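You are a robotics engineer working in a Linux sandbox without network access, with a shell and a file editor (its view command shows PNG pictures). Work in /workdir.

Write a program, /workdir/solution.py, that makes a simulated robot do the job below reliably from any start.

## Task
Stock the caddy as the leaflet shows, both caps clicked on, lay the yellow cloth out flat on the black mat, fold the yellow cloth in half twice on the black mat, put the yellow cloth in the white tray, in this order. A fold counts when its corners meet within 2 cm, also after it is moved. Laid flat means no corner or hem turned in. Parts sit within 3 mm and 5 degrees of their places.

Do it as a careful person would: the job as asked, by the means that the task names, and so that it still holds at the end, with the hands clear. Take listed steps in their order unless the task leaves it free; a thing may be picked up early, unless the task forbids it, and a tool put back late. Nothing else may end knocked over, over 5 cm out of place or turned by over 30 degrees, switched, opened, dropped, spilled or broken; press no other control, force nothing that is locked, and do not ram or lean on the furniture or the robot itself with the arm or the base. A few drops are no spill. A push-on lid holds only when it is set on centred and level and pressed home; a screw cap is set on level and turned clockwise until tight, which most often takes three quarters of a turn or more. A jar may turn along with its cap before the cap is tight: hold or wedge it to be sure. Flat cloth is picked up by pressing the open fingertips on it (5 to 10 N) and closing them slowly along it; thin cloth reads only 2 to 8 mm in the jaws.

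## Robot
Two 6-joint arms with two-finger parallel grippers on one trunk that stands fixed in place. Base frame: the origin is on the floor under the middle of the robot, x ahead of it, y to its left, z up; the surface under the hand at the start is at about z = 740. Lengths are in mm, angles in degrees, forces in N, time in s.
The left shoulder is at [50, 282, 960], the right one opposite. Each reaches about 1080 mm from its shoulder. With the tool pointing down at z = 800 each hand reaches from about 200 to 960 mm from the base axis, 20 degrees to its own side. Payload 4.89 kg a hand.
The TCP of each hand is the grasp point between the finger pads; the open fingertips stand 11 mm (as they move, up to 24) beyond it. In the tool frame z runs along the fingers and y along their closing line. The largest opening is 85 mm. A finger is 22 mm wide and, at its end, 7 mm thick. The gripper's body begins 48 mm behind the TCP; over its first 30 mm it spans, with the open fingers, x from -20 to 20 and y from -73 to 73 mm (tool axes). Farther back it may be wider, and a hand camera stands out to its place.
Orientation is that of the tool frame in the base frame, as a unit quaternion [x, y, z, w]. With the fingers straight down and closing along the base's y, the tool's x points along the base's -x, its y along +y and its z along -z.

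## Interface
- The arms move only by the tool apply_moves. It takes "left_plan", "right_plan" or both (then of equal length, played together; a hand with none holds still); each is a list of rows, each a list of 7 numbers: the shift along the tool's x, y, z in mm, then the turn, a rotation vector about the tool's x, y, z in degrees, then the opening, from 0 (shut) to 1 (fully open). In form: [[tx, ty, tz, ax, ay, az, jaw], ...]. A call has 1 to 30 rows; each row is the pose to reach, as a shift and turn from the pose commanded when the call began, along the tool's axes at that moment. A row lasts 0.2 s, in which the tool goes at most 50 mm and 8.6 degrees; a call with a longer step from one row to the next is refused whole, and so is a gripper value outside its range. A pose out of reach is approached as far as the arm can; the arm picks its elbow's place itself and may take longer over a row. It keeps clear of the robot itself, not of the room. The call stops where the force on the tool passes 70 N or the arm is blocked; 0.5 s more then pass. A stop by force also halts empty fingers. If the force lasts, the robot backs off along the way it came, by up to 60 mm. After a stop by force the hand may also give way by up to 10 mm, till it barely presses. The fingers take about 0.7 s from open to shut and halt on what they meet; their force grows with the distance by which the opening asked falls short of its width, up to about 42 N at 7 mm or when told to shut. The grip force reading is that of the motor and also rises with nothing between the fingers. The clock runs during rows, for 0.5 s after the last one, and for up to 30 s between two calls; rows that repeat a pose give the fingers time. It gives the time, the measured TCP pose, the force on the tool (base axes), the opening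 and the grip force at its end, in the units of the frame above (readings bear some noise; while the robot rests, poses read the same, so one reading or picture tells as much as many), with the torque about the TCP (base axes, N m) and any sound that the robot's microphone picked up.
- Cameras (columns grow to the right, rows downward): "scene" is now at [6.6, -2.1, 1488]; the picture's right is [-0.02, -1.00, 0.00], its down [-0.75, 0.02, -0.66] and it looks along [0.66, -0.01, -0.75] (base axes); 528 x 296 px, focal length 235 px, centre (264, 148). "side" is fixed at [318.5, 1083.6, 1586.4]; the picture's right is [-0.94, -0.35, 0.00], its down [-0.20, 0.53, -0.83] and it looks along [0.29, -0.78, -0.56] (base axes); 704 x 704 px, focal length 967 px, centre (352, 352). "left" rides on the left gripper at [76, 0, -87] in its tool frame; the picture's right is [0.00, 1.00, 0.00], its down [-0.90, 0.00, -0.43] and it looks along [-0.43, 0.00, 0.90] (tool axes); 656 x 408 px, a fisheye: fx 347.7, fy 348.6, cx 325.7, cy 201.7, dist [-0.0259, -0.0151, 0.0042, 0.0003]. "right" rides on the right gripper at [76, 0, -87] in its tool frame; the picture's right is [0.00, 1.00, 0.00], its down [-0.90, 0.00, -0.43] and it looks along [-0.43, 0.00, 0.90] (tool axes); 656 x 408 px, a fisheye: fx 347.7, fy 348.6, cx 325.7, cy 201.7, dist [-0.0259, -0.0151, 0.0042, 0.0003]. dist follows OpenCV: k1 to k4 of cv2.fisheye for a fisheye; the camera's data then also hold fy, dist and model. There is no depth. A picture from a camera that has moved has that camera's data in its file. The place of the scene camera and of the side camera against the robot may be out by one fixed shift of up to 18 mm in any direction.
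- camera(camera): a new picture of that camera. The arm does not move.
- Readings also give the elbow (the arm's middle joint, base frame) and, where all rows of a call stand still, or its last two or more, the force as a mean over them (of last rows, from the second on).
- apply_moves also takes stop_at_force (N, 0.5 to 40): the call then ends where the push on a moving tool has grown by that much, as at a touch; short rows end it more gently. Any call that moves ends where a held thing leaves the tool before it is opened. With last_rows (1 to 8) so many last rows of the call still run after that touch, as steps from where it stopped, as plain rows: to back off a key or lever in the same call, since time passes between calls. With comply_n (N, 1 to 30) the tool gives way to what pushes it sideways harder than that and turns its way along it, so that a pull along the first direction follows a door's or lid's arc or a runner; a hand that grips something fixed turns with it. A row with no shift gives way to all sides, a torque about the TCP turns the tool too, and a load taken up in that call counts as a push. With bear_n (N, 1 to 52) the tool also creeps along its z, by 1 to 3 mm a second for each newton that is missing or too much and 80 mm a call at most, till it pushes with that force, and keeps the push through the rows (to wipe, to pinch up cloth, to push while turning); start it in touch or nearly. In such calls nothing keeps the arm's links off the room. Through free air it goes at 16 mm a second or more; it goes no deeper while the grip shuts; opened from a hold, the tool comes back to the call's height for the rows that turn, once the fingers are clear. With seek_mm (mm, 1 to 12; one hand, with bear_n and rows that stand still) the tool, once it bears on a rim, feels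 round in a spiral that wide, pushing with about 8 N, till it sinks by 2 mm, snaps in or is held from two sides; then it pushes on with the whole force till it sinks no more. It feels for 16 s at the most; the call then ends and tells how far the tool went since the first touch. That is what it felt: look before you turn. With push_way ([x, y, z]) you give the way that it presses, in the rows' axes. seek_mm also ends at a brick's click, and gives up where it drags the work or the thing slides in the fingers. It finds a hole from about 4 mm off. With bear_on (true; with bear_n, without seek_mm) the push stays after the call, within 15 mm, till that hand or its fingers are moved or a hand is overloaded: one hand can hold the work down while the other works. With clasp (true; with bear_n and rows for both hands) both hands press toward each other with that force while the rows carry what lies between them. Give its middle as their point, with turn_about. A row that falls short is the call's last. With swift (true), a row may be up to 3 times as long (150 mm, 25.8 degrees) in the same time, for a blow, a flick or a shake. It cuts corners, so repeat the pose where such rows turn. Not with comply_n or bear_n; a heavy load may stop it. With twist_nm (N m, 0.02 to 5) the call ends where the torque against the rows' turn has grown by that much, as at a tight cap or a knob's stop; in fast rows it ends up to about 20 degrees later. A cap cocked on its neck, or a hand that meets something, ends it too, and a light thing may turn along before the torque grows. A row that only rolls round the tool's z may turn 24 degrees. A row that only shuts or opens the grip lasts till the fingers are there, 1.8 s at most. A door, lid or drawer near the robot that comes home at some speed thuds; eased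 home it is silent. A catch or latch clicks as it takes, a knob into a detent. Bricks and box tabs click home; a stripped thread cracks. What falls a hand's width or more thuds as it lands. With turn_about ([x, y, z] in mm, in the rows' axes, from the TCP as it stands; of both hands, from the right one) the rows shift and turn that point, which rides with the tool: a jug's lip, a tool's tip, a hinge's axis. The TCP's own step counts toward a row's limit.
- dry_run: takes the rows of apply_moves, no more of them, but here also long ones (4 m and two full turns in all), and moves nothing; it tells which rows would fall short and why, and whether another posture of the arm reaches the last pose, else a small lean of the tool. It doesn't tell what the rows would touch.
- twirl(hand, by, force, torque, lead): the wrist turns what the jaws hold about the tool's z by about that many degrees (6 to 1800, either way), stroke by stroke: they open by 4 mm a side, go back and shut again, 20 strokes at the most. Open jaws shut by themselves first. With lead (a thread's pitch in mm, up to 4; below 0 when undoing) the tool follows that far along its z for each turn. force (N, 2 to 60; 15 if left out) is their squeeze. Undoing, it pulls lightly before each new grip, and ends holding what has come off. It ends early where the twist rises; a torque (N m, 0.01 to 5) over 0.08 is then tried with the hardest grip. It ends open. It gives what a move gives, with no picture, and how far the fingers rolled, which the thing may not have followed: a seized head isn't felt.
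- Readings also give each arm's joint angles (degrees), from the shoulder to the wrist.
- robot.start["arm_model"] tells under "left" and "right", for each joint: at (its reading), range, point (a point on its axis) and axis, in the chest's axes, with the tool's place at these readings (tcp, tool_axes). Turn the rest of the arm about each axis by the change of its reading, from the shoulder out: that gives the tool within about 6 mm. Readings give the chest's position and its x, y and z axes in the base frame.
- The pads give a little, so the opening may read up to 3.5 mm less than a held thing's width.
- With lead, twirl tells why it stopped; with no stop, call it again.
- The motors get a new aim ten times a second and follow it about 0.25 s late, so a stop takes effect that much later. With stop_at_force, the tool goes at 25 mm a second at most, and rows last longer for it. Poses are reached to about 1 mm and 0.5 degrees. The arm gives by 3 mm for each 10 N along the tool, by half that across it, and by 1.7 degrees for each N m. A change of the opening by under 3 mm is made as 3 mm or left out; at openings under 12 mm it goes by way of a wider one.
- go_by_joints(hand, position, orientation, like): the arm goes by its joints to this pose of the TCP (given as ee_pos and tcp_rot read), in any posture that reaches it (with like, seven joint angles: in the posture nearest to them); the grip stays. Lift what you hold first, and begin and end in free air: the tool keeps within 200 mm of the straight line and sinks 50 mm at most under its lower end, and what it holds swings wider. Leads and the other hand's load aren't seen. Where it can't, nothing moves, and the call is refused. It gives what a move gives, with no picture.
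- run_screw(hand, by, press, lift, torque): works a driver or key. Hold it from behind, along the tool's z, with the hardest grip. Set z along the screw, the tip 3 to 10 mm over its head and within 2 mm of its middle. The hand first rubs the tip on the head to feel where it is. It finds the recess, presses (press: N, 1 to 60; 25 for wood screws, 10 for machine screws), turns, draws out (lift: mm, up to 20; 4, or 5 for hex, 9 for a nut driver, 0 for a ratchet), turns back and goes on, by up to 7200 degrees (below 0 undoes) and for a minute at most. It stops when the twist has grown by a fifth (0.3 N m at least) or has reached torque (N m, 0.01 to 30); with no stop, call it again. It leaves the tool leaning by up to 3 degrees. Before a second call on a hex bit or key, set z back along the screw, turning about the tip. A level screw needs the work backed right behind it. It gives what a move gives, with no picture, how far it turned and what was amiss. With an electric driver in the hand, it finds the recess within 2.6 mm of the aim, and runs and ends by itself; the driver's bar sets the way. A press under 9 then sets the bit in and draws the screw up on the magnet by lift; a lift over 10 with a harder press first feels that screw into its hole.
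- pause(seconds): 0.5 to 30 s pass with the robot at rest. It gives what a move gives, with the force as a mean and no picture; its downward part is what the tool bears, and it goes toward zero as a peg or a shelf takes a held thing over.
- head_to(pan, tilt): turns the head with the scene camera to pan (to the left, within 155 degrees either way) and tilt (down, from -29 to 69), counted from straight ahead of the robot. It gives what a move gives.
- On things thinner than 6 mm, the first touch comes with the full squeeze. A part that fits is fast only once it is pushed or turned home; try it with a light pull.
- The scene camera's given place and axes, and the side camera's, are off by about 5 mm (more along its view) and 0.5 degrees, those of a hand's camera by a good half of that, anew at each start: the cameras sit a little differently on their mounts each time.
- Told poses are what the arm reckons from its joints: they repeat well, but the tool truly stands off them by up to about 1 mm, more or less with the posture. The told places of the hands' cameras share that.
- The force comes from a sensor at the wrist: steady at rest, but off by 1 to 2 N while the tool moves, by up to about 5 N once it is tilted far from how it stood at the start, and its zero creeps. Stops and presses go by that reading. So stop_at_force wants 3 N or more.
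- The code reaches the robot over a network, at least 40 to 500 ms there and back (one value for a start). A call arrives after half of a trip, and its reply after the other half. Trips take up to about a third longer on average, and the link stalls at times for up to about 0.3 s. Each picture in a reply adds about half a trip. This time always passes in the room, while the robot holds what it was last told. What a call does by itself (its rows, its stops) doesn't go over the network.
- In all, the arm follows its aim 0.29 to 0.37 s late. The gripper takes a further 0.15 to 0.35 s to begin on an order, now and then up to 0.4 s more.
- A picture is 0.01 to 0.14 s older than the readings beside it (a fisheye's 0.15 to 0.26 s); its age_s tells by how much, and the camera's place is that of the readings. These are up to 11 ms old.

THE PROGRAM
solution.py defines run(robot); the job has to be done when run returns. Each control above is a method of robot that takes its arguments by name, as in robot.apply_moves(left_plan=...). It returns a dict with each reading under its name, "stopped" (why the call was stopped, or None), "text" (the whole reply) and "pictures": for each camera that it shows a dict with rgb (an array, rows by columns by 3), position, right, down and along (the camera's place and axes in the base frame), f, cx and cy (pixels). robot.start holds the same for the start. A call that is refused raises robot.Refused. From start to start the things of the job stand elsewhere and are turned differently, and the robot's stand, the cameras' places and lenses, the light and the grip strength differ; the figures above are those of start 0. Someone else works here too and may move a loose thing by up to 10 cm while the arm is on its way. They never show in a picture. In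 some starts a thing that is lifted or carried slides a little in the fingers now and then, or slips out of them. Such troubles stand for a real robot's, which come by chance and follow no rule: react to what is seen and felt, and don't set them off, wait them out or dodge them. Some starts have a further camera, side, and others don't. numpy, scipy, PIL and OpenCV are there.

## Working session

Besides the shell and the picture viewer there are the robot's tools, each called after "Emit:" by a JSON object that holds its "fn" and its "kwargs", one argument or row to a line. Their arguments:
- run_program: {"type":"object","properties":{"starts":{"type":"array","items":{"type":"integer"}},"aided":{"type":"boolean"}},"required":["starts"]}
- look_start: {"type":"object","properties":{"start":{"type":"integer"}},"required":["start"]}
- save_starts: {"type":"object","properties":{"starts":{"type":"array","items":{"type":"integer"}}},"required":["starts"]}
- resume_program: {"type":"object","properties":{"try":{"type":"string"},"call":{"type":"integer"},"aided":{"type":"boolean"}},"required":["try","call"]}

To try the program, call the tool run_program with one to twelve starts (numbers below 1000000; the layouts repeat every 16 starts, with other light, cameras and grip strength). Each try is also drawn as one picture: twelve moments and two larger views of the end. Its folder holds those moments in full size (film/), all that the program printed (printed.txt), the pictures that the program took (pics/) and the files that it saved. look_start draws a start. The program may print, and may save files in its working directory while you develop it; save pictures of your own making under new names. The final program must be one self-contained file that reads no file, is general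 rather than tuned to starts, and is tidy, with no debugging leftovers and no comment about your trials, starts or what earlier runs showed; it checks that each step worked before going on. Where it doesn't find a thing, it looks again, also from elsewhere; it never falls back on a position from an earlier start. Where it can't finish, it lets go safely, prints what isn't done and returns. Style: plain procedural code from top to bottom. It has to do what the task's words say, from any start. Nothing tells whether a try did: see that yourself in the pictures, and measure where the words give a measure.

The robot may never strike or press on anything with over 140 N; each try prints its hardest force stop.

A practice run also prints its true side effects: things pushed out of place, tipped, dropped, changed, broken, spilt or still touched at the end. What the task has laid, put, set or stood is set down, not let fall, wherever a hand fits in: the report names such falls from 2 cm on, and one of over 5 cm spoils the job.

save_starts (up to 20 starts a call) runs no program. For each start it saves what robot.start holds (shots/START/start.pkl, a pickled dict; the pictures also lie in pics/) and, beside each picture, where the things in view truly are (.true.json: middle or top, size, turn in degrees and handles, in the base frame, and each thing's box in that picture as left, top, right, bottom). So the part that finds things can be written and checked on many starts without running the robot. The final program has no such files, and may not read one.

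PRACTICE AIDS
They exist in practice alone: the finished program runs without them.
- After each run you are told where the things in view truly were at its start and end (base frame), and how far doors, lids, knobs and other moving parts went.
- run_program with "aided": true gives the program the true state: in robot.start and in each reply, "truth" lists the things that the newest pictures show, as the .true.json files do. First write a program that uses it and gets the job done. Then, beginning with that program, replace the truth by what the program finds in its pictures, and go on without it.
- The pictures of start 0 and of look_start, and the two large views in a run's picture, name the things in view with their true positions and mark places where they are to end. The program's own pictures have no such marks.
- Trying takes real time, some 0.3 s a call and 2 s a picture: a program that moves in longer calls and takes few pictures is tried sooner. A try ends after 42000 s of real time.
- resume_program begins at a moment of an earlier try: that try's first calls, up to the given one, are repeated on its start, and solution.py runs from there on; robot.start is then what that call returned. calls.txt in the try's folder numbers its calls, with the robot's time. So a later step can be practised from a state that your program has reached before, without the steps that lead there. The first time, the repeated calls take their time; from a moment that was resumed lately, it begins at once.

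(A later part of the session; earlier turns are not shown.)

Emit:
{"fn": "run_program", "kwargs": {
  "starts": [1000,1001,1002,1003,1004,1005,1006,1007,1008,1009,1010,1011]
}}

```text
start 1000: the program ran to its end; ended at 800 s after 355 calls; force stops 0; side effects: none; picture: runs/118_start1000/film.png
truly, at the start (base frame, mm): cleaning caddy middle [664.0, 370.0, 758.0], turned -174.0 degrees; screen spray middle [504.0, 373.0, 792.0], turned -68.0 degrees; dusting brush middle [439.0, 490.0, 787.0], turned -144.0 degrees; swab tube middle [437.0, 438.0, 773.0], turned 3.0 degrees; spray cap middle [390.0, 396.0, 754.0], turned 176.0 degrees; swab tube top middle [689.0, 496.0, 750.0], turned -33.0 degrees; yellow cloth middle [835.0, -195.0, 763.0], its own corners [[826.0, -211.0, 741.0], [935.0, -186.0, 741.0], [865.0, -206.0, 800.0], [724.0, -208.0, 741.0]], 22% lying open; black mat top [595.0, 105.0, 742.0], turned -84.0 degrees; white tray top [563.0, -265.0, 744.0], turned -84.0 degrees; white tray middle [563.0, -265.0, 752.0], turned -84.0 degrees; leaflet middle [951.0, 165.0, 873.0], turned -83.0 degrees; battery packet middle [531.0, -449.0, 748.0], turned 9.0 degrees; bit packet middle [650.0, -437.0, 748.0], turned 2.0 degrees
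truly, at the end (base frame, mm): cleaning caddy middle [665.0, 370.0, 758.0], turned -174.0 degrees; screen spray middle [712.0, 377.0, 799.0], turned -72.0 degrees; dusting brush middle [662.0, 371.0, 794.0], turned 156.0 degrees; swab tube middle [618.0, 367.0, 781.0], turned -1.0 degrees; spray cap middle [712.0, 380.0, 842.0], turned 173.0 degrees; swab tube top middle [618.0, 369.0, 814.0], turned -38.0 degrees; yellow cloth middle [569.0, -269.0, 750.0], its own corners [[496.0, -201.0, 745.0], [497.0, -204.0, 748.0], [497.0, -199.0, 750.0], [492.0, -208.0, 755.0]], 26% lying open; black mat top [595.0, 105.0, 742.0], turned -84.0 degrees; white tray top [563.0, -265.0, 744.0], turned -84.0 degrees; battery packet middle [531.0, -449.0, 748.0], turned 9.0 degrees; bit packet middle [650.0, -437.0, 748.0], turned 2.0 degrees; teal kit box right front ear middle [517.0, -634.0, 741.0], turned to -0.0 degrees (shut 90.0, open 0.0); white tray middle [563.0, -265.0, 752.0], turned -84.0 degrees; teal kit box inner wall middle [638.0, -563.0, 741.0], turned to -0.0 degrees (shut 90.0, open 0.0); teal kit box wall top middle [641.0, -592.0, 741.0], turned to -0.0 degrees (shut 90.0, open 0.0); teal kit box front wall middle [644.0, -621.0, 741.0], turned to -0.0 degrees (shut 90.0, open 0.0)
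truly, parts that move: teal kit box right front ear turns from 90 (shut) to 0 (open) degrees: -0 at the start, -0 to -0 on the way, -0 at the end; teal kit box inner wall turns from 90 (shut) to 0 (open) degrees: -0 at the start, -0 to -0 on the way, -0 at the end; teal kit box wall top turns from 90 (shut) to 0 (open) degrees: -0 at the start, -0 to -0 on the way, -0 at the end; teal kit box front wall turns from 90 (shut) to 0 (open) degrees: -0 at the start, -0 to -0 on the way, -0 at the end
Done.

start 1001: the program ran to its end; ended at 836 s after 368 calls; force stops 0; side effects: none; picture: runs/118_start1001/film.png
truly, at the start (base frame, mm): cleaning caddy middle [606.0, 279.0, 756.0], turned -42.0 degrees; screen spray middle [373.0, 345.0, 792.0], turned 1.0 degrees; dusting brush middle [487.0, 252.0, 787.0], turned 44.0 degrees; swab tube middle [698.0, 179.0, 773.0], turned 6.0 degrees; spray cap middle [400.0, 204.0, 754.0], turned -92.0 degrees; swab tube top middle [405.0, 256.0, 750.0], turned -113.0 degrees; yellow cloth middle [755.0, -367.0, 760.0], its own corners [[737.0, -380.0, 741.0], [836.0, -323.0, 742.0], [739.0, -433.0, 755.0], [671.0, -440.0, 743.0]], 19% lying open; black mat top [556.0, -87.0, 742.0], turned -88.0 degrees; white tray top [498.0, -454.0, 744.0], turned -88.0 degrees; white tray middle [498.0, -454.0, 752.0], turned -88.0 degrees; bit packet middle [574.0, -631.0, 748.0], turned -2.0 degrees; leaflet middle [917.0, -17.0, 873.0], turned -88.0 degrees; pick tin middle [668.0, -628.0, 748.0], turned -88.0 degrees; battery packet middle [454.0, -635.0, 748.0], turned 5.0 degrees
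truly, at the end (base frame, mm): cleaning caddy middle [606.0, 279.0, 756.0], turned -42.0 degrees; screen spray middle [572.0, 311.0, 797.0], turned 1.0 degrees; dusting brush middle [608.0, 277.0, 793.0], turned 49.0 degrees; swab tube middle [642.0, 247.0, 779.0], turned 4.0 degrees; spray cap middle [572.0, 311.0, 840.0], turned -93.0 degrees; swab tube top middle [642.0, 247.0, 813.0], turned -115.0 degrees; yellow cloth middle [507.0, -457.0, 748.0], its own corners [[437.0, -386.0, 745.0], [437.0, -387.0, 748.0], [435.0, -385.0, 750.0], [435.0, -394.0, 756.0]], 26% lying open; black mat top [556.0, -87.0, 742.0], turned -88.0 degrees; white tray top [498.0, -454.0, 744.0], turned -88.0 degrees; white tray middle [498.0, -454.0, 752.0], turned -88.0 degrees; battery packet middle [454.0, -635.0, 748.0], turned 5.0 degrees; bit packet middle [574.0, -631.0, 748.0], turned -2.0 degrees; pick tin middle [668.0, -628.0, 748.0], turned -88.0 degrees; teal kit box inner wall middle [553.0, -756.0, 741.0], turned to -0.0 degrees (shut 90.0, open 0.0); teal kit box wall top middle [553.0, -785.0, 741.0], turned to -0.0 degrees (shut 90.0, open 0.0)
truly, parts that move: teal kit box inner wall turns from 90 (shut) to 0 (open) degrees: -0 at the start, -0 to -0 on the way, -0 at the end; teal kit box wall top turns from 90 (shut) to 0 (open) degrees: -0 at the start, -0 to -0 on the way, -0 at the end; teal kit box left front ear turns from 90 (shut) to 0 (open) degrees: -0 at the start, -0 to -0 on the way, -0 at the end; teal kit box front wall turns from 90 (shut) to 0 (open) degrees: -0 at the start, -0 to -0 on the way, -0 at the end; teal kit box right front ear turns from 90 (shut) to 0 (open) degrees: -0 at the start, -0 to -0 on the way, -0 at the end
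Done.

start 1002: the program ran to its end; ended at 963 s after 452 calls; force stops 0; side effects: none; picture: runs/118_start1002/film.png
truly, at the start (base frame, mm): cleaning caddy middle [627.0, 406.0, 756.0], turned -164.0 degrees; screen spray middle [761.0, 353.0, 792.0], turned 1.0 degrees; dusting brush middle [484.0, 330.0, 787.0], turned -70.0 degrees; swab tube middle [700.0, 296.0, 773.0], turned 176.0 degrees; spray cap middle [567.0, 301.0, 754.0], turned 152.0 degrees; swab tube top middle [476.0, 413.0, 750.0], turned 157.0 degrees; yellow cloth middle [932.0, -305.0, 765.0], its own corners [[919.0, -321.0, 742.0], [1030.0, -302.0, 742.0], [907.0, -366.0, 741.0], [839.0, -339.0, 741.0]], 19% lying open; black mat top [652.0, 14.0, 742.0], turned -88.0 degrees; white tray top [597.0, -354.0, 744.0], turned -88.0 degrees; white tray middle [597.0, -354.0, 752.0], turned -88.0 degrees; battery packet middle [555.0, -536.0, 748.0], turned 5.0 degrees; bit packet middle [675.0, -531.0, 748.0], turned -2.0 degrees
truly, at the end (base frame, mm): cleaning caddy middle [627.0, 405.0, 756.0], turned -164.0 degrees; screen spray middle [672.0, 418.0, 797.0], turned 1.0 degrees; dusting brush middle [625.0, 405.0, 793.0], turned -70.0 degrees; swab tube middle [582.0, 392.0, 779.0], turned 175.0 degrees; spray cap middle [672.0, 418.0, 840.0], turned 131.0 degrees; swab tube top middle [582.0, 392.0, 813.0], turned 154.0 degrees; yellow cloth middle [606.0, -357.0, 748.0], its own corners [[533.0, -293.0, 750.0], [537.0, -283.0, 749.0], [536.0, -288.0, 747.0], [532.0, -290.0, 745.0]], 26% lying open; black mat top [652.0, 14.0, 742.0], turned -88.0 degrees; white tray top [597.0, -354.0, 744.0], turned -88.0 degrees; battery packet middle [555.0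, -536.0, 748.0], turned 5.0 degrees; white tray middle [597.0, -354.0, 752.0], turned -88.0 degrees; bit packet middle [675.0, -531.0, 748.0], turned -2.0 degrees; teal kit box right front ear middle [530.0, -719.0, 741.0], turned to -0.0 degrees (shut 90.0, open 0.0); teal kit box inner wall middle [655.0, -656.0, 741.0], turned to -0.0 degrees (shut 90.0, open 0.0); teal kit box wall top middle [656.0, -684.0, 741.0], turned to -0.0 degrees (shut 90.0, open 0.0); pick tin middle [770.0, -527.0, 748.0], turned -88.0 degrees
truly, parts that move: teal kit box right front ear turns from 90 (shut) to 0 (open) degrees: -0 at the start, -0 to -0 on the way, -0 at the end; teal kit box inner wall turns from 90 (shut) to 0 (open) degrees: -0 at the start, -0 to -0 on the way, -0 at the end; teal kit box wall top turns from 90 (shut) to 0 (open) degrees: -0 at the start, -0 to -0 on the way, -0 at the end; teal kit box front wall turns from 90 (shut) to 0 (open) degrees: -0 at the start, -0 to -0 on the way, -0 at the end; teal kit box left front ear turns from 90 (shut) to 0 (open) degrees: -0 at the start, -0 to -0 on the way, -0 at the end
Done.

start 1003: the program ran to its end; ended at 726 s after 356 calls; force stops 0; side effects: none; picture: runs/118_start1003/film.png
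truly, at the start (base frame, mm): cleaning caddy middle [624.0, 347.0, 758.0], turned -39.0 degrees; screen spray middle [757.0, 410.0, 792.0], turned 102.0 degrees; dusting brush middle [837.0, 482.0, 787.0], turned 87.0 degrees; swab tube middle [496.0, 387.0, 773.0], turned -35.0 degrees; spray cap middle [579.0, 457.0, 754.0], turned 111.0 degrees; swab tube top middle [524.0, 451.0, 750.0], turned 31.0 degrees; yellow cloth middle [916.0, -341.0, 761.0], its own corners [[905.0, -341.0, 741.0], [1033.0, -357.0, 742.0], [865.0, -395.0, 768.0], [814.0, -316.0, 741.0]], 22% lying open; black mat top [692.0, 84.0, 742.0], turned -90.0 degrees; white tray top [624.0, -281.0, 744.0], turned -90.0 degrees; white tray middle [624.0, -281.0, 752.0], turned -90.0 degrees; battery packet middle [575.0, -462.0, 748.0], turned 3.0 degrees
truly, at the end (base frame, mm): cleaning caddy middle [624.0, 347.0, 758.0], turned -39.0 degrees; screen spray middle [588.0, 378.0, 798.0], turned 91.0 degrees; dusting brush middle [626.0, 347.0, 794.0], turned 87.0 degrees; swab tube middle [660.0, 319.0, 781.0], turned -34.0 degrees; spray cap middle [588.0, 379.0, 841.0], turned -55.0 degrees; swab tube top middle [660.0, 320.0, 815.0], turned -170.0 degrees; yellow cloth middle [633.0, -285.0, 749.0], its own corners [[570.0, -211.0, 745.0], [569.0, -211.0, 749.0], [567.0, -208.0, 750.0], [562.0, -217.0, 751.0]], 25% lying open; black mat top [692.0, 84.0, 742.0], turned -90.0 degrees; white tray top [624.0, -281.0, 744.0], turned -90.0 degrees; battery packet middle [575.0, -462.0, 748.0], turned 3.0 degrees; teal kit box right front ear middle [544.0, -644.0, 741.0], turned to -0.0 degrees (shut 90.0, open 0.0); white tray middle [624.0, -281.0, 752.0], turned -90.0 degrees; bit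 packet middle [695.0, -461.0, 748.0], turned -4.0 degrees; teal kit box inner wall middle [671.0, -585.0, 741.0], turned to -0.0 degrees (shut 90.0, open 0.0); teal kit box wall top middle [671.0, -614.0, 741.0], turned to -0.0 degrees (shut 90.0, open 0.0); teal kit box front wall middle [672.0, -643.0, 741.0], turned to -0.0 degrees (shut 90.0, open 0.0)
truly, parts that move: teal kit box right front ear turns from 90 (shut) to 0 (open) degrees: -0 at the start, -0 to -0 on the way, -0 at the end; teal kit box inner wall turns from 90 (shut) to 0 (open) degrees: -0 at the start, -0 to -0 on the way, -0 at the end; teal kit box wall top turns from 90 (shut) to 0 (open) degrees: -0 at the start, -0 to -0 on the way, -0 at the end; teal kit box front wall turns from 90 (shut) to 0 (open) degrees: -0 at the start, -0 to -0 on the way, -0 at the end; teal kit box left front ear turns from 90 (shut) to 0 (open) degrees: -0 at the start, -0 to -0 on the way, -0 at the end
Done.

start 1004: the program ran to its end; ended at 907 s after 413 calls; force stops 0; side effects: none; picture: runs/118_start1004/film.png
truly, at the start (base frame, mm): cleaning caddy middle [772.0, 423.0, 756.0], turned -150.0 degrees; screen spray middle [655.0, 368.0, 792.0], turned -106.0 degrees; dusting brush middle [443.0, 408.0, 787.0], turned 29.0 degrees; swab tube middle [428.0, 331.0, 773.0], turned -173.0 degrees; spray cap middle [543.0, 409.0, 754.0], turned -91.0 degrees; swab tube top middle [552.0, 459.0, 750.0], turned 160.0 degrees; yellow cloth middle [827.0, -257.0, 762.0], its own corners [[811.0, -274.0, 741.0], [918.0, -250.0, 742.0], [744.0, -300.0, 756.0], [726.0, -296.0, 741.0]], 17% lying open; black mat top [621.0, 53.0, 742.0], turned -87.0 degrees; white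 tray top [568.0, -314.0, 744.0], turned -87.0 degrees; white tray middle [568.0, -314.0, 752.0], turned -87.0 degrees; bit packet middle [647.0, -491.0, 748.0], turned -1.0 degrees; battery packet middle [527.0, -497.0, 748.0], turned 6.0 degrees; pick tin middle [742.0, -486.0, 748.0], turned -87.0 degrees; leaflet middle [972.0, 49.0, 873.0], turned -88.0 degrees
truly, at the end (base frame, mm): cleaning caddy middle [772.0, 423.0, 756.0], turned -150.0 degrees; screen spray middle [812.0, 446.0, 797.0], turned -106.0 degrees; dusting brush middle [770.0, 422.0, 793.0], turned 30.0 degrees; swab tube middle [732.0, 399.0, 779.0], turned -173.0 degrees; spray cap middle [812.0, 446.0, 840.0], turned -116.0 degrees; swab tube top middle [732.0, 399.0, 813.0], turned 161.0 degrees; yellow cloth middle [574.0, -325.0, 749.0], its own corners [[502.0, -260.0, 746.0], [505.0, -259.0, 745.0], [502.0, -257.0, 753.0], [506.0, -248.0, 750.0]], 27% lying open; black mat top [621.0, 53.0, 742.0], turned -87.0 degrees; white tray top [568.0, -314.0, 744.0], turned -87.0 degrees; battery packet middle [527.0, -497.0, 748.0], turned 6.0 degrees; white tray middle [568.0, -314.0, 752.0], turned -87.0 degrees; bit packet middle [647.0, -491.0, 748.0], turned -1.0 degrees; teal kit box right front ear middle [503.0, -680.0, 741.0], turned to -0.0 degrees (shut 90.0, open 0.0); teal kit box inner wall middle [628.0, -616.0, 741.0], turned to -0.0 degrees (shut 90.0, open 0.0); teal kit box wall top middle [629.0, -645.0, 741.0], turned to -0.0 degrees (shut 90.0, open 0.0); teal kit box front wall middle [631.0, -674.0, 741.0], turned to -0.0 degrees (shut 90.0, open 0.0)
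truly, parts that move: teal kit box right front ear turns from 90 (shut) to 0 (open) degrees: -0 at the start, -0 to -0 on the way, -0 at the end; teal kit box inner wall turns from 90 (shut) to 0 (open) degrees: -0 at the start, -0 to -0 on the way, -0 at the end; teal kit box wall top turns from 90 (shut) to 0 (open) degrees: -0 at the start, -0 to -0 on the way, -0 at the end; teal kit box front wall turns from 90 (shut) to 0 (open) degrees: -0 at the start, -0 to -0 on the way, -0 at the end; teal kit box left front ear turns from 90 (shut) to 0 (open) degrees: -0 at the start, -0 to -0 on the way, -0 at the end
Done.

start 1005: the program ran to its end; ended at 818 s after 370 calls; force stops 0; side effects: none; picture: runs/118_start1005/film.png
truly, at the start (base frame, mm): cleaning caddy middle [632.0, 345.0, 756.0], turned -159.0 degrees; screen spray middle [446.0, 381.0, 792.0], turned 48.0 degrees; dusting brush middle [457.0, 293.0, 787.0], turned -67.0 degrees; swab tube middle [377.0, 400.0, 773.0], turned -48.0 degrees; spray cap middle [508.0, 278.0, 754.0], turned -163.0 degrees; swab tube top middle [502.0, 353.0, 750.0], turned 119.0 degrees; yellow cloth middle [763.0, -336.0, 758.0], its own corners [[743.0, -331.0, 741.0], [867.0, -298.0, 742.0], [777.0, -389.0, 743.0], [666.0, -419.0, 741.0]], 25% lying open; black mat top [602.0, -15.0, 742.0], turned -90.0 degrees; white tray top [530.0, -380.0, 744.0], turned -90.0 degrees; white tray middle [530.0, -380.0, 752.0], turned -90.0 degrees; pick tin middle [693.0, -561.0, 748.0], turned -90.0 degrees; bit packet middle [598.0, -560.0, 748.0], turned -4.0 degrees; battery packet middle [478.0, -559.0, 748.0], turned 3.0 degrees; leaflet middle [961.0, -45.0, 873.0], turned -91.0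 degrees
truly, at the end (base frame, mm): cleaning caddy middle [632.0, 345.0, 756.0], turned -159.0 degrees; screen spray middle [676.0, 361.0, 797.0], turned 28.0 degrees; dusting brush middle [630.0, 344.0, 793.0], turned -62.0 degrees; swab tube middle [589.0, 328.0, 779.0], turned -49.0 degrees; spray cap middle [676.0, 361.0, 840.0], turned -163.0 degrees; swab tube top middle [589.0, 328.0, 813.0], turned 120.0 degrees; yellow cloth middle [535.0, -383.0, 749.0], its own corners [[471.0, -311.0, 753.0], [466.0, -315.0, 758.0], [468.0, -309.0, 757.0], [470.0, -311.0, 755.0]], 26% lying open; black mat top [602.0, -15.0, 742.0], turned -90.0 degrees; white tray top [530.0, -380.0, 744.0], turned -90.0 degrees; white tray middle [530.0, -380.0, 752.0], turned -90.0 degrees; battery packet middle [478.0, -559.0, 748.0], turned 3.0 degrees; bit packet middle [598.0, -560.0, 748.0], turned -4.0 degrees; teal kit box inner wall middle [573.0, -684.0, 741.0], turned to -0.0 degrees (shut 90.0, open 0.0); pick tin middle [693.0, -561.0, 748.0], turned -90.0 degrees; teal kit box right front ear middle [445.0, -741.0, 741.0], turned to -0.0 degrees (shut 90.0, open 0.0); teal kit box wall top middle [572.0, -713.0, 741.0], turned to -0.0 degrees (shut 90.0, open 0.0)
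truly, parts that move: teal kit box inner wall turns from 90 (shut) to 0 (open) degrees: -0 at the start, -0 to -0 on the way, -0 at the end; teal kit box right front ear turns from 90 (shut) to 0 (open) degrees: -0 at the start, -0 to -0 on the way, -0 at the end; teal kit box wall top turns from 90 (shut) to 0 (open) degrees: -0 at the start, -0 to -0 on the way, -0 at the end; teal kit box left front ear turns from 90 (shut) to 0 (open) degrees: -0 at the start, -0 to -0 on the way, -0 at the end; teal kit box front wall turns from 90 (shut) to 0 (open) degrees: -0 at the start, -0 to -0 on the way, -0 at the end
Done.

start 1006: the program ran to its end; ended at 901 s after 413 calls; force stops 0; side effects: none; picture: runs/118_start1006/film.png
truly, at the start (base frame, mm): cleaning caddy middle [775.0, 217.0, 757.0], turned 93.0 degrees; screen spray middle [610.0, 330.0, 792.0], turned 144.0 degrees; dusting brush middle [677.0, 277.0, 787.0], turned -35.0 degrees; swab tube middle [703.0, 333.0, 773.0], turned -41.0 degrees; spray cap middle [567.0, 251.0, 754.0], turned 165.0 degrees; swab tube top middle [557.0, 370.0, 750.0], turned 129.0 degrees; yellow cloth middle [826.0, -423.0, 762.0], its own corners [[796.0, -440.0, 744.0], [894.0, -421.0, 742.0], [773.0, -426.0, 756.0], [731.0, -474.0, 741.0]], 23% lying open; black mat top [674.0, -55.0, 742.0], turned -97.0 degrees; white tray top [562.0, -409.0, 744.0], turned -97.0 degrees; white tray middle [562.0, -409.0, 752.0], turned -97.0 degrees; bit packet middle [610.0, -596.0, 748.0], turned -11.0 degrees; battery packet middle [491.0, -582.0, 748.0], turned -4.0 degrees; pick tin middle [705.0, -608.0, 748.0], turned -97.0 degrees
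truly, at the end (base frame, mm): cleaning caddy middle [775.0, 217.0, 757.0], turned 93.0 degrees; screen spray middle [778.0, 171.0, 800.0], turned 144.0 degrees; dusting brush middle [775.0, 220.0, 794.0], turned -35.0 degrees; swab tube middle [773.0, 264.0, 780.0], turned -41.0 degrees; spray cap middle [778.0, 172.0, 842.0], turned 170.0 degrees; swab tube top middle [773.0, 264.0, 813.0], turned 137.0 degrees; yellow cloth middle [570.0, -411.0, 748.0], its own corners [[509.0, -332.0, 747.0], [510.0, -333.0, 748.0], [508.0, -336.0, 750.0], [511.0, -332.0, 745.0]], 26% lying open; black mat top [674.0, -55.0, 742.0], turned -97.0 degrees; white tray top [562.0, -409.0, 744.0], turned -97.0 degrees; white tray middle [562.0, -409.0, 752.0], turned -97.0 degrees; battery packet middle [491.0, -582.0, 748.0], turned -4.0 degrees; bit packet middle [610.0, -596.0, 748.0], turned -11.0 degrees; teal kit box inner wall middle [571.0, -716.0, 741.0], turned to -0.0 degrees (shut 90.0, open 0.0); pick tin middle [705.0, -608.0, 748.0], turned -97.0 degrees; teal kit box right front ear middle [437.0, -760.0, 741.0], turned to -0.0 degrees (shut 90.0, open 0.0); teal kit box wall top middle [568.0, -745.0, 741.0], turned to -0.0 degrees (shut 90.0, open 0.0)
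truly, parts that move: teal kit box inner wall turns from 90 (shut) to 0 (open) degrees: -0 at the start, -0 to -0 on the way, -0 at the end; teal kit box right front ear turns from 90 (shut) to 0 (open) degrees: -0 at the start, -0 to -0 on the way, -0 at the end; teal kit box wall top turns from 90 (shut) to 0 (open) degrees: -0 at the start, -0 to -0 on the way, -0 at the end; teal kit box left front ear turns from 90 (shut) to 0 (open) degrees: -0 at the start, -0 to -0 on the way, -0 at the end; teal kit box front wall turns from 90 (shut) to 0 (open) degrees: -0 at the start, -0 to -0 on the way, -0 at the end
Done.

start 1007: the program ran to its end; ended at 781 s after 336 calls; force stops 0; side effects: none; picture: runs/118_start1007/film.png
truly, at the start (base frame, mm): cleaning caddy middle [550.0, 444.0, 756.0], turned -81.0 degrees; screen spray middle [352.0, 342.0, 792.0], turned -21.0 degrees; dusting brush middle [625.0, 437.0, 787.0], turned -32.0 degrees; swab tube middle [418.0, 347.0, 773.0], turned 76.0 degrees; spray cap middle [478.0, 422.0, 754.0], turned 66.0 degrees; swab tube top middle [388.0, 451.0, 750.0], turned -26.0 degrees; yellow cloth middle [877.0, -245.0, 762.0], its own corners [[864.0, -262.0, 742.0], [975.0, -243.0, 742.0], [850.0, -294.0, 756.0], [776.0, -287.0, 741.0]], 19% lying open; black mat top [599.0, 79.0, 742.0], turned -84.0 degrees; white tray top [567.0, -291.0, 744.0], turned -84.0 degrees; white tray middle [567.0, -291.0, 752.0], turned -84.0 degrees; pick tin middle [749.0, -453.0, 748.0], turned -84.0 degrees; bit packet middle [655.0, -463.0, 748.0], turned 2.0 degrees; battery packet middle [535.0, -475.0, 748.0], turned 9.0 degrees; teal kit box inner wall middle [642.0, -589.0, 741.0],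 turned to -0.0 degrees (shut 90.0, open 0.0); teal kit box wall top middle [645.0, -617.0, 741.0], turned to -0.0 degrees (shut 90.0, open 0.0); teal kit box left front ear middle [775.0, -634.0, 741.0], turned to -0.0 degrees (shut 90.0, open 0.0)
truly, at the end (base frame, mm): cleaning caddy middle [550.0, 444.0, 756.0], turned -81.0 degrees; screen spray middle [543.0, 490.0, 797.0], turned -60.0 degrees; dusting brush middle [551.0, 441.0, 793.0], turned -97.0 degrees; swab tube middle [558.0, 397.0, 779.0], turned 75.0 degrees; spray cap middle [543.0, 490.0, 840.0], turned 142.0 degrees; swab tube top middle [558.0, 397.0, 813.0], turned -26.0 degrees; yellow cloth middle [575.0, -295.0, 748.0], its own corners [[499.0, -231.0, 745.0], [501.0, -232.0, 748.0], [501.0, -227.0, 749.0], [497.0, -238.0, 759.0]], 25% lying open; black mat top [599.0, 79.0, 742.0], turned -84.0 degrees; white tray top [567.0, -291.0, 744.0], turned -84.0 degrees; battery packet middle [535.0, -475.0, 748.0], turned 9.0 degrees; white tray middle [567.0, -291.0, 752.0], turned -84.0 degrees; bit packet middle [655.0, -463.0, 748.0], turned 2.0 degrees; teal kit box right front ear middle [521.0, -660.0, 741.0], turned to -0.0 degrees (shut 90.0, open 0.0); teal kit box inner wall middle [642.0, -589.0, 741.0], turned to -0.0 degrees (shut 90.0, open 0.0); teal kit box wall top middle [645.0, -617.0, 741.0], turned to -0.0 degrees (shut 90.0, open 0.0); teal kit box front wall middle [648.0, -647.0, 741.0], turned to -0.0 degrees (shut 90.0, open 0.0)
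truly, parts that move: teal kit box inner wall turns from 90 (shut) to 0 (open) degrees: -0 at the start, -0 to -0 on the way, -0 at the end; teal kit box wall top turns from 90 (shut) to 0 (open) degrees: -0 at the start, -0 to -0 on the way, -0 at the end; teal kit box left front ear turns from 90 (shut) to 0 (open) degrees: -0 at the start, -0 to -0 on the way, -0 at the end; teal kit box right front ear turns from 90 (shut) to 0 (open) degrees: -0 at the start, -0 to -0 on the way, -0 at the end; teal kit box front wall turns from 90 (shut) to 0 (open) degrees: -0 at the start, -0 to -0 on the way, -0 at the end
Done.

start 1008: the program ran to its end; ended at 791 s after 330 calls; force stops 0; side effects: none; picture: runs/118_start1008/film.png
truly, at the start (base frame, mm): cleaning caddy middle [786.0, 333.0, 756.0], turned 168.0 degrees; screen spray middle [548.0, 345.0, 792.0], turned -125.0 degrees; dusting brush middle [615.0, 269.0, 787.0], turned -102.0 degrees; swab tube middle [493.0, 355.0, 773.0], turned 165.0 degrees; spray cap middle [620.0, 320.0, 754.0], turned 44.0 degrees; swab tube top middle [571.0, 399.0, 750.0], turned -161.0 degrees; yellow cloth middle [924.0, -416.0, 759.0], its own corners [[915.0, -433.0, 741.0], [1016.0, -378.0, 741.0], [949.0, -463.0, 773.0], [812.0, -466.0, 741.0]], 23% lying open; black mat top [683.0, -21.0, 742.0], turned -91.0 degrees; white tray top [604.0, -384.0, 744.0], turned -91.0 degrees; white tray middle [604.0, -384.0, 752.0], turned -91.0 degrees; battery packet middle [549.0, -563.0, 748.0], turned 2.0 degrees; bit packet middle [669.0, -566.0, 748.0], turned -5.0 degrees; pick tin middle [764.0, -568.0, 748.0], turned -91.0 degrees; teal kit box inner wall middle [641.0, -689.0,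 741.0], turned to -0.0 degrees (shut 90.0, open 0.0); teal kit box wall top middle [640.0, -718.0, 741.0], turned to -0.0 degrees (shut 90.0, open 0.0); teal kit box front wall middle [640.0, -747.0, 741.0], turned to -0.0 degrees (shut 90.0, open 0.0)
truly, at the end (base frame, mm): cleaning caddy middle [786.0, 333.0, 756.0], turned 168.0 degrees; screen spray middle [831.0, 322.0, 797.0], turned -125.0 degrees; dusting brush middle [783.0, 334.0, 793.0], turned -47.0 degrees; swab tube middle [741.0, 343.0, 779.0], turned 165.0 degrees; spray cap middle [831.0, 322.0, 840.0], turned 44.0 degrees; swab tube top middle [741.0, 343.0, 813.0], turned -161.0 degrees; yellow cloth middle [612.0, -386.0, 748.0], its own corners [[543.0, -314.0, 745.0], [544.0, -316.0, 747.0], [544.0, -314.0, 748.0], [542.0, -318.0, 749.0]], 26% lying open; black mat top [683.0, -21.0, 742.0], turned -91.0 degrees; white tray top [604.0, -384.0, 744.0], turned -91.0 degrees; battery packet middle [549.0, -563.0, 748.0], turned 2.0 degrees; white tray middle [604.0, -384.0, 752.0], turned -91.0 degrees; bit packet middle [669.0, -566.0, 748.0], turned -5.0 degrees; teal kit box right front ear middle [512.0, -745.0, 741.0], turned to -0.0 degrees (shut 90.0, open 0.0); teal kit box inner wall middle [641.0, -689.0, 741.0], turned to -0.0 degrees (shut 90.0, open 0.0); teal kit box wall top middle [640.0, -718.0, 741.0], turned to -0.0 degrees (shut 90.0, open 0.0); pick tin middle [764.0, -568.0, 748.0], turned -91.0 degrees
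truly, parts that move: teal kit box inner wall turns from 90 (shut) to 0 (open) degrees: -0 at the start, -0 to -0 on the way, -0 at the end; teal kit box wall top turns from 90 (shut) to 0 (open) degrees: -0 at the start, -0 to -0 on the way, -0 at the end; teal kit box front wall turns from 90 (shut) to 0 (open) degrees: -0 at the start, -0 to -0 on the way, -0 at the end; teal kit box right front ear turns from 90 (shut) to 0 (open) degrees: -0 at the start, -0 to -0 on the way, -0 at the end; teal kit box left front ear turns from 90 (shut) to 0 (open) degrees: -0 at the start, -0 to -0 on the way, -0 at the end
Done.

start 1009: the program ran to its end; ended at 745 s after 339 calls; force stops 0; side effects: none; picture: runs/118_start1009/film.png
truly, at the start (base frame, mm): cleaning caddy middle [785.0, 301.0, 756.0], turned 97.0 degrees; screen spray middle [609.0, 378.0, 792.0], turned -163.0 degrees; dusting brush middle [498.0, 273.0, 787.0], turned -13.0 degrees; swab tube middle [697.0, 299.0, 773.0], turned -139.0 degrees; spray cap middle [516.0, 366.0, 754.0], turned -176.0 degrees; swab tube top middle [608.0, 277.0, 750.0], turned -98.0 degrees; yellow cloth middle [972.0, -387.0, 757.0], its own corners [[955.0, -403.0, 741.0], [1066.0, -358.0, 741.0], [1033.0, -310.0, 741.0], [826.0, -426.0, 741.0]], 32% lying open; black mat top [704.0, -37.0, 742.0], turned -88.0 degrees; white tray top [649.0, -404.0, 744.0], turned -88.0 degrees; white tray middle [649.0, -404.0, 752.0], turned -88.0 degrees; battery packet middle [606.0, -586.0, 748.0], turned 5.0 degrees; bit packet middle [726.0, -581.0, 748.0], turned -2.0 degrees; pick tin middle [821.0, -578.0, 748.0], turned -88.0 degrees
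truly, at the end (base frame, mm): cleaning caddy middle [785.0, 301.0, 756.0], turned 97.0 degrees; screen spray middle [791.0, 255.0, 797.0], turned -163.0 degrees; dusting brush middle [785.0, 304.0, 793.0], turned -14.0 degrees; swab tube middle [780.0, 349.0, 779.0], turned -139.0 degrees; spray cap middle [791.0, 255.0, 840.0], turned -175.0 degrees; swab tube top middle [780.0, 349.0, 813.0], turned -98.0 degrees; yellow cloth middle [657.0, -406.0, 748.0], its own corners [[586.0, -336.0, 747.0], [587.0, -335.0, 745.0], [586.0, -339.0, 755.0], [587.0, -333.0, 748.0]], 26% lying open; black mat top [704.0, -37.0, 742.0], turned -88.0 degrees; white tray top [649.0, -404.0, 744.0], turned -88.0 degrees; white tray middle [649.0, -404.0, 752.0], turned -88.0 degrees; battery packet middle [606.0, -586.0, 748.0], turned 5.0 degrees; bit packet middle [726.0, -581.0, 748.0], turned -2.0 degrees; teal kit box right front ear middle [581.0, -770.0, 741.0], turned to -0.0 degrees (shut 90.0, open 0.0)
truly, parts that move: teal kit box right front ear turns from 90 (shut) to 0 (open) degrees: -0 at the start, -0 to -0 on the way, -0 at the end; teal kit box inner wall turns from 90 (shut) to 0 (open) degrees: -0 at the start, -0 to -0 on the way, -0 at the end; teal kit box wall top turns from 90 (shut) to 0 (open) degrees: -0 at the start, -0 to -0 on the way, -0 at the end; teal kit box left front ear turns from 90 (shut) to 0 (open) degrees: -0 at the start, -0 to -0 on the way, -0 at the end; teal kit box front wall turns from 90 (shut) to 0 (open) degrees: -0 at the start, -0 to -0 on the way, -0 at the end
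Done.

start 1010: the program ran to its end; ended at 837 s after 370 calls; force stops 0; side effects: none; picture: runs/118_start1010/film.png
truly, at the start (base frame, mm): cleaning caddy middle [677.0, 258.0, 758.0], turned 86.0 degrees; screen spray middle [513.0, 321.0, 792.0], turned 173.0 degrees; dusting brush middle [488.0, 430.0, 787.0], turned -172.0 degrees; swab tube middle [534.0, 393.0, 773.0], turned 75.0 degrees; spray cap middle [438.0, 427.0, 754.0], turned 144.0 degrees; swab tube top middle [859.0, 337.0, 750.0], turned -33.0 degrees; yellow cloth middle [823.0, -295.0, 760.0], its own corners [[805.0, -305.0, 741.0], [910.0, -273.0, 742.0], [814.0, -351.0, 761.0], [718.0, -346.0, 741.0]], 20% lying open; black mat top [618.0, -2.0, 742.0], turned -94.0 degrees; white tray top [523.0, -361.0, 744.0], turned -94.0 degrees; white tray middle [523.0, -361.0, 752.0], turned -94.0 degrees; pick tin middle [676.0, -552.0, 748.0], turned -94.0 degrees; bit packet middle [581.0, -545.0, 748.0], turned -8.0 degrees; leaflet middle [969.0, 24.0, 873.0], turned -94.0 degrees
truly, at the end (base frame, mm): cleaning caddy middle [677.0, 258.0, 758.0], turned 86.0 degrees; screen spray middle [674.0, 212.0, 800.0], turned 174.0 degrees; dusting brush middle [677.0, 261.0, 794.0], turned 112.0 degrees; swab tube middle [681.0, 305.0, 780.0], turned 74.0 degrees; spray cap middle [675.0, 213.0, 843.0], turned 142.0 degrees; swab tube top middle [681.0, 306.0, 813.0], turned -32.0 degrees; yellow cloth middle [531.0, -371.0, 749.0], its own corners [[469.0, -296.0, 745.0], [468.0, -298.0, 747.0], [470.0, -288.0, 749.0], [462.0, -300.0, 750.0]], 26% lying open; black mat top [618.0, -2.0, 742.0], turned -94.0 degrees; white tray top [523.0, -361.0,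 744.0], turned -94.0 degrees; battery packet middle [461.0, -537.0, 748.0], turned -1.0 degrees; white tray middle [523.0, -361.0, 752.0], turned -94.0 degrees; bit packet middle [581.0, -545.0, 748.0], turned -8.0 degrees; teal kit box inner wall middle [547.0, -667.0, 741.0], turned to -0.0 degrees (shut 90.0, open 0.0); pick tin middle [676.0, -552.0, 748.0], turned -94.0 degrees; teal kit box right front ear middle [416.0, -717.0, 741.0], turned to -0.0 degrees (shut 90.0, open 0.0); teal kit box wall top middle [545.0, -696.0, 741.0], turned to -0.0 degrees (shut 90.0, open 0.0)
truly, parts that move: teal kit box inner wall turns from 90 (shut) to 0 (open) degrees: -0 at the start, -0 to -0 on the way, -0 at the end; teal kit box right front ear turns from 90 (shut) to 0 (open) degrees: -0 at the start, -0 to -0 on the way, -0 at the end; teal kit box wall top turns from 90 (shut) to 0 (open) degrees: -0 at the start, -0 to -0 on the way, -0 at the end; teal kit box left front ear turns from 90 (shut) to 0 (open) degrees: -0 at the start, -0 to -0 on the way, -0 at the end; teal kit box front wall turns from 90 (shut) to 0 (open) degrees: -0 at the start, -0 to -0 on the way, -0 at the end
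Done.

start 1011: the program ran to its end; ended at 759 s after 362 calls; force stops 0; side effects: none; picture: runs/118_start1011/film.png
truly, at the start (base frame, mm): cleaning caddy middle [652.0, 300.0, 757.0], turned -166.0 degrees; screen spray middle [610.0, 388.0, 792.0], turned 44.0 degrees; dusting brush middle [839.0, 375.0, 787.0], turned -45.0 degrees; swab tube middle [518.0, 348.0, 773.0], turned -36.0 degrees; spray cap middle [454.0, 295.0, 754.0], turned -43.0 degrees; swab tube top middle [647.0, 449.0, 750.0], turned 175.0 degrees; yellow cloth middle [899.0, -352.0, 759.0], its own corners [[884.0, -367.0, 741.0], [1001.0, -331.0, 742.0], [897.0, -388.0, 775.0], [792.0, -400.0, 741.0]], 21% lying open; black mat top [683.0, 35.0, 742.0], turned -83.0 degrees; white tray top [658.0, -336.0, 744.0], turned -83.0 degrees; white tray middle [658.0, -336.0, 752.0], turned -83.0 degrees; bit packet middle [749.0, -506.0, 748.0], turned 3.0 degrees; battery packet middle [630.0, -520.0, 748.0], turned 10.0 degrees; pick tin middle [843.0, -494.0, 748.0], turned -83.0 degrees; leaflet middle [1022.0, 154.0, 873.0], turned -81.0 degrees
truly, at the end (base frame, mm): cleaning caddy middle [653.0, 300.0, 757.0], turned -166.0 degrees; screen spray middle [699.0, 313.0, 799.0], turned 43.0 degrees; dusting brush middle [651.0, 301.0, 794.0], turned -45.0 degrees; swab tube middle [607.0, 290.0, 781.0], turned -37.0 degrees; spray cap middle [699.0, 314.0, 841.0], turned -43.0 degrees; swab tube top middle [607.0, 291.0, 814.0], turned 175.0 degrees; yellow cloth middle [666.0, -342.0, 750.0], its own corners [[588.0, -283.0, 745.0], [593.0, -279.0, 749.0], [590.0, -274.0, 752.0], [585.0, -283.0, 753.0]], 26% lying open; black mat top [683.0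, 35.0, 742.0], turned -83.0 degrees; white tray top [658.0, -336.0, 744.0], turned -83.0 degrees; battery packet middle [630.0, -520.0, 748.0], turned 10.0 degrees; white tray middle [658.0, -336.0, 752.0], turned -83.0 degrees; bit packet middle [749.0, -506.0, 748.0], turned 3.0 degrees; teal kit box right front ear middle [620.0, -705.0, 741.0], turned to -0.0 degrees (shut 90.0, open 0.0); teal kit box inner wall middle [739.0, -632.0, 741.0], turned to -0.0 degrees (shut 90.0, open 0.0)
truly, parts that move: teal kit box right front ear turns from 90 (shut) to 0 (open) degrees: -0 at the start, -0 to -0 on the way, -0 at the end; teal kit box inner wall turns from 90 (shut) to 0 (open) degrees: -0 at the start, -0 to -0 on the way, -0 at the end; teal kit box wall top turns from 90 (shut) to 0 (open) degrees: -0 at the start, -0 to -0 on the way, -0 at the end; teal kit box front wall turns from 90 (shut) to 0 (open) degrees: -0 at the start, -0 to -0 on the way, -0 at the end; teal kit box left front ear turns from 90 (shut) to 0 (open) degrees: -0 at the start, -0 to -0 on the way, -0 at the end
Done.
```

```bash
cd /workdir; cp solution.py solution_118.py; ls runs/118_start1000 runs/118_start1000/pics | head -40; tail -75 runs/118_start1000/calls.txt | cut -c1-150; cat runs/118_start1000/pics/$(ls runs/118_start1000/pics | grep json | tail -1)
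```

```text
runs/118_start1000:
calls.txt
film
film.png
pics
printed.txt
solution.py

runs/118_start1000/pics:
000_left.json
000_left.png
000_right.json
000_right.png
000_scene.json
000_scene.png
000_side.json
000_side.png
004_left.json
004_left.png
006_left.json
006_left.png
009_left.json
009_left.png
012_left.json
012_left.png
016_left.json
016_left.png
019_left.json
019_left.png
021_left.json
021_left.png
024_left.json
024_left.png
027_left.json
027_left.png
030_left.json
030_left.png
034_left.json
034_left.png
039_left.json
281 628.0 s camera
282 628.4 s camera
283 630.7 s apply_moves
284 632.4 s apply_moves
285 634.8 s apply_moves
286 638.3 s apply_moves
287 642.4 s apply_moves
288 642.7 s camera
289 645.1 s apply_moves
290 645.4 s camera
291 649.7 s apply_moves
292 652.2 s apply_moves
293 652.5 s camera
294 655.4 s apply_moves
295 657.1 s apply_moves
296 661.4 s apply_moves
297 662.8 s apply_moves
298 664.9 s apply_moves
299 668.0 s apply_moves
300 674.1 s apply_moves
301 674.4 s camera
302 676.8 s apply_moves
303 677.1 s camera
304 682.4 s apply_moves
305 682.7 s camera
306 685.8 s apply_moves
307 688.4 s apply_moves
308 692.8 s apply_moves
309 694.9 s apply_moves
310 698.2 s apply_moves
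311 698.5 s camera
312 698.9 s camera
313 701.2 s apply_moves
314 703.5 s apply_moves
315 705.9 s apply_moves
316 709.4 s apply_moves
317 713.3 s apply_moves
318 713.6 s camera
319 716.0 s apply_moves
320 716.3 s camera
321 719.7 s apply_moves
322 720.0 s camera
323 724.4 s apply_moves
324 726.9 s apply_moves
325 727.2 s camera
326 730.1 s apply_moves
327 731.8 s apply_moves
328 735.9 s apply_moves
329 737.4 s apply_moves
330 739.3 s apply_moves
331 740.4 s apply_moves
332 742.9 s apply_moves
333 743.2 s camera
334 745.6 s apply_moves
335 745.9 s camera
336 751.2 s apply_moves
337 751.5 s camera
338 754.5 s apply_moves
339 757.1 s apply_moves
340 761.4 s apply_moves
341 763.5 s apply_moves
342 766.6 s apply_moves
343 771.7 s apply_moves
344 772.0 s camera
345 772.4 s camera
346 777.4 s apply_moves
347 780.1 s apply_moves
348 783.5 s apply_moves
349 784.8 s apply_moves
350 788.7 s apply_moves
351 793.3 s apply_moves
352 793.6 s camera
353 795.9 s apply_moves
354 796.2 s camera
355 800.1 s apply_moves
{"position": [592.6, 32.9, 1169.5], "right": [0.001, 1.0, -0.0008], "down": [0.9028, -0.0007, 0.4302], "along": [0.4302, -0.0011, -0.9028], "f": 347.7, "cx": 325.7, "cy": 201.7, "fy": 348.6, "dist": [-0.0259, -0.0151, 0.0042, 0.0003], "model": "fisheye", "age_s": 0.224}
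```

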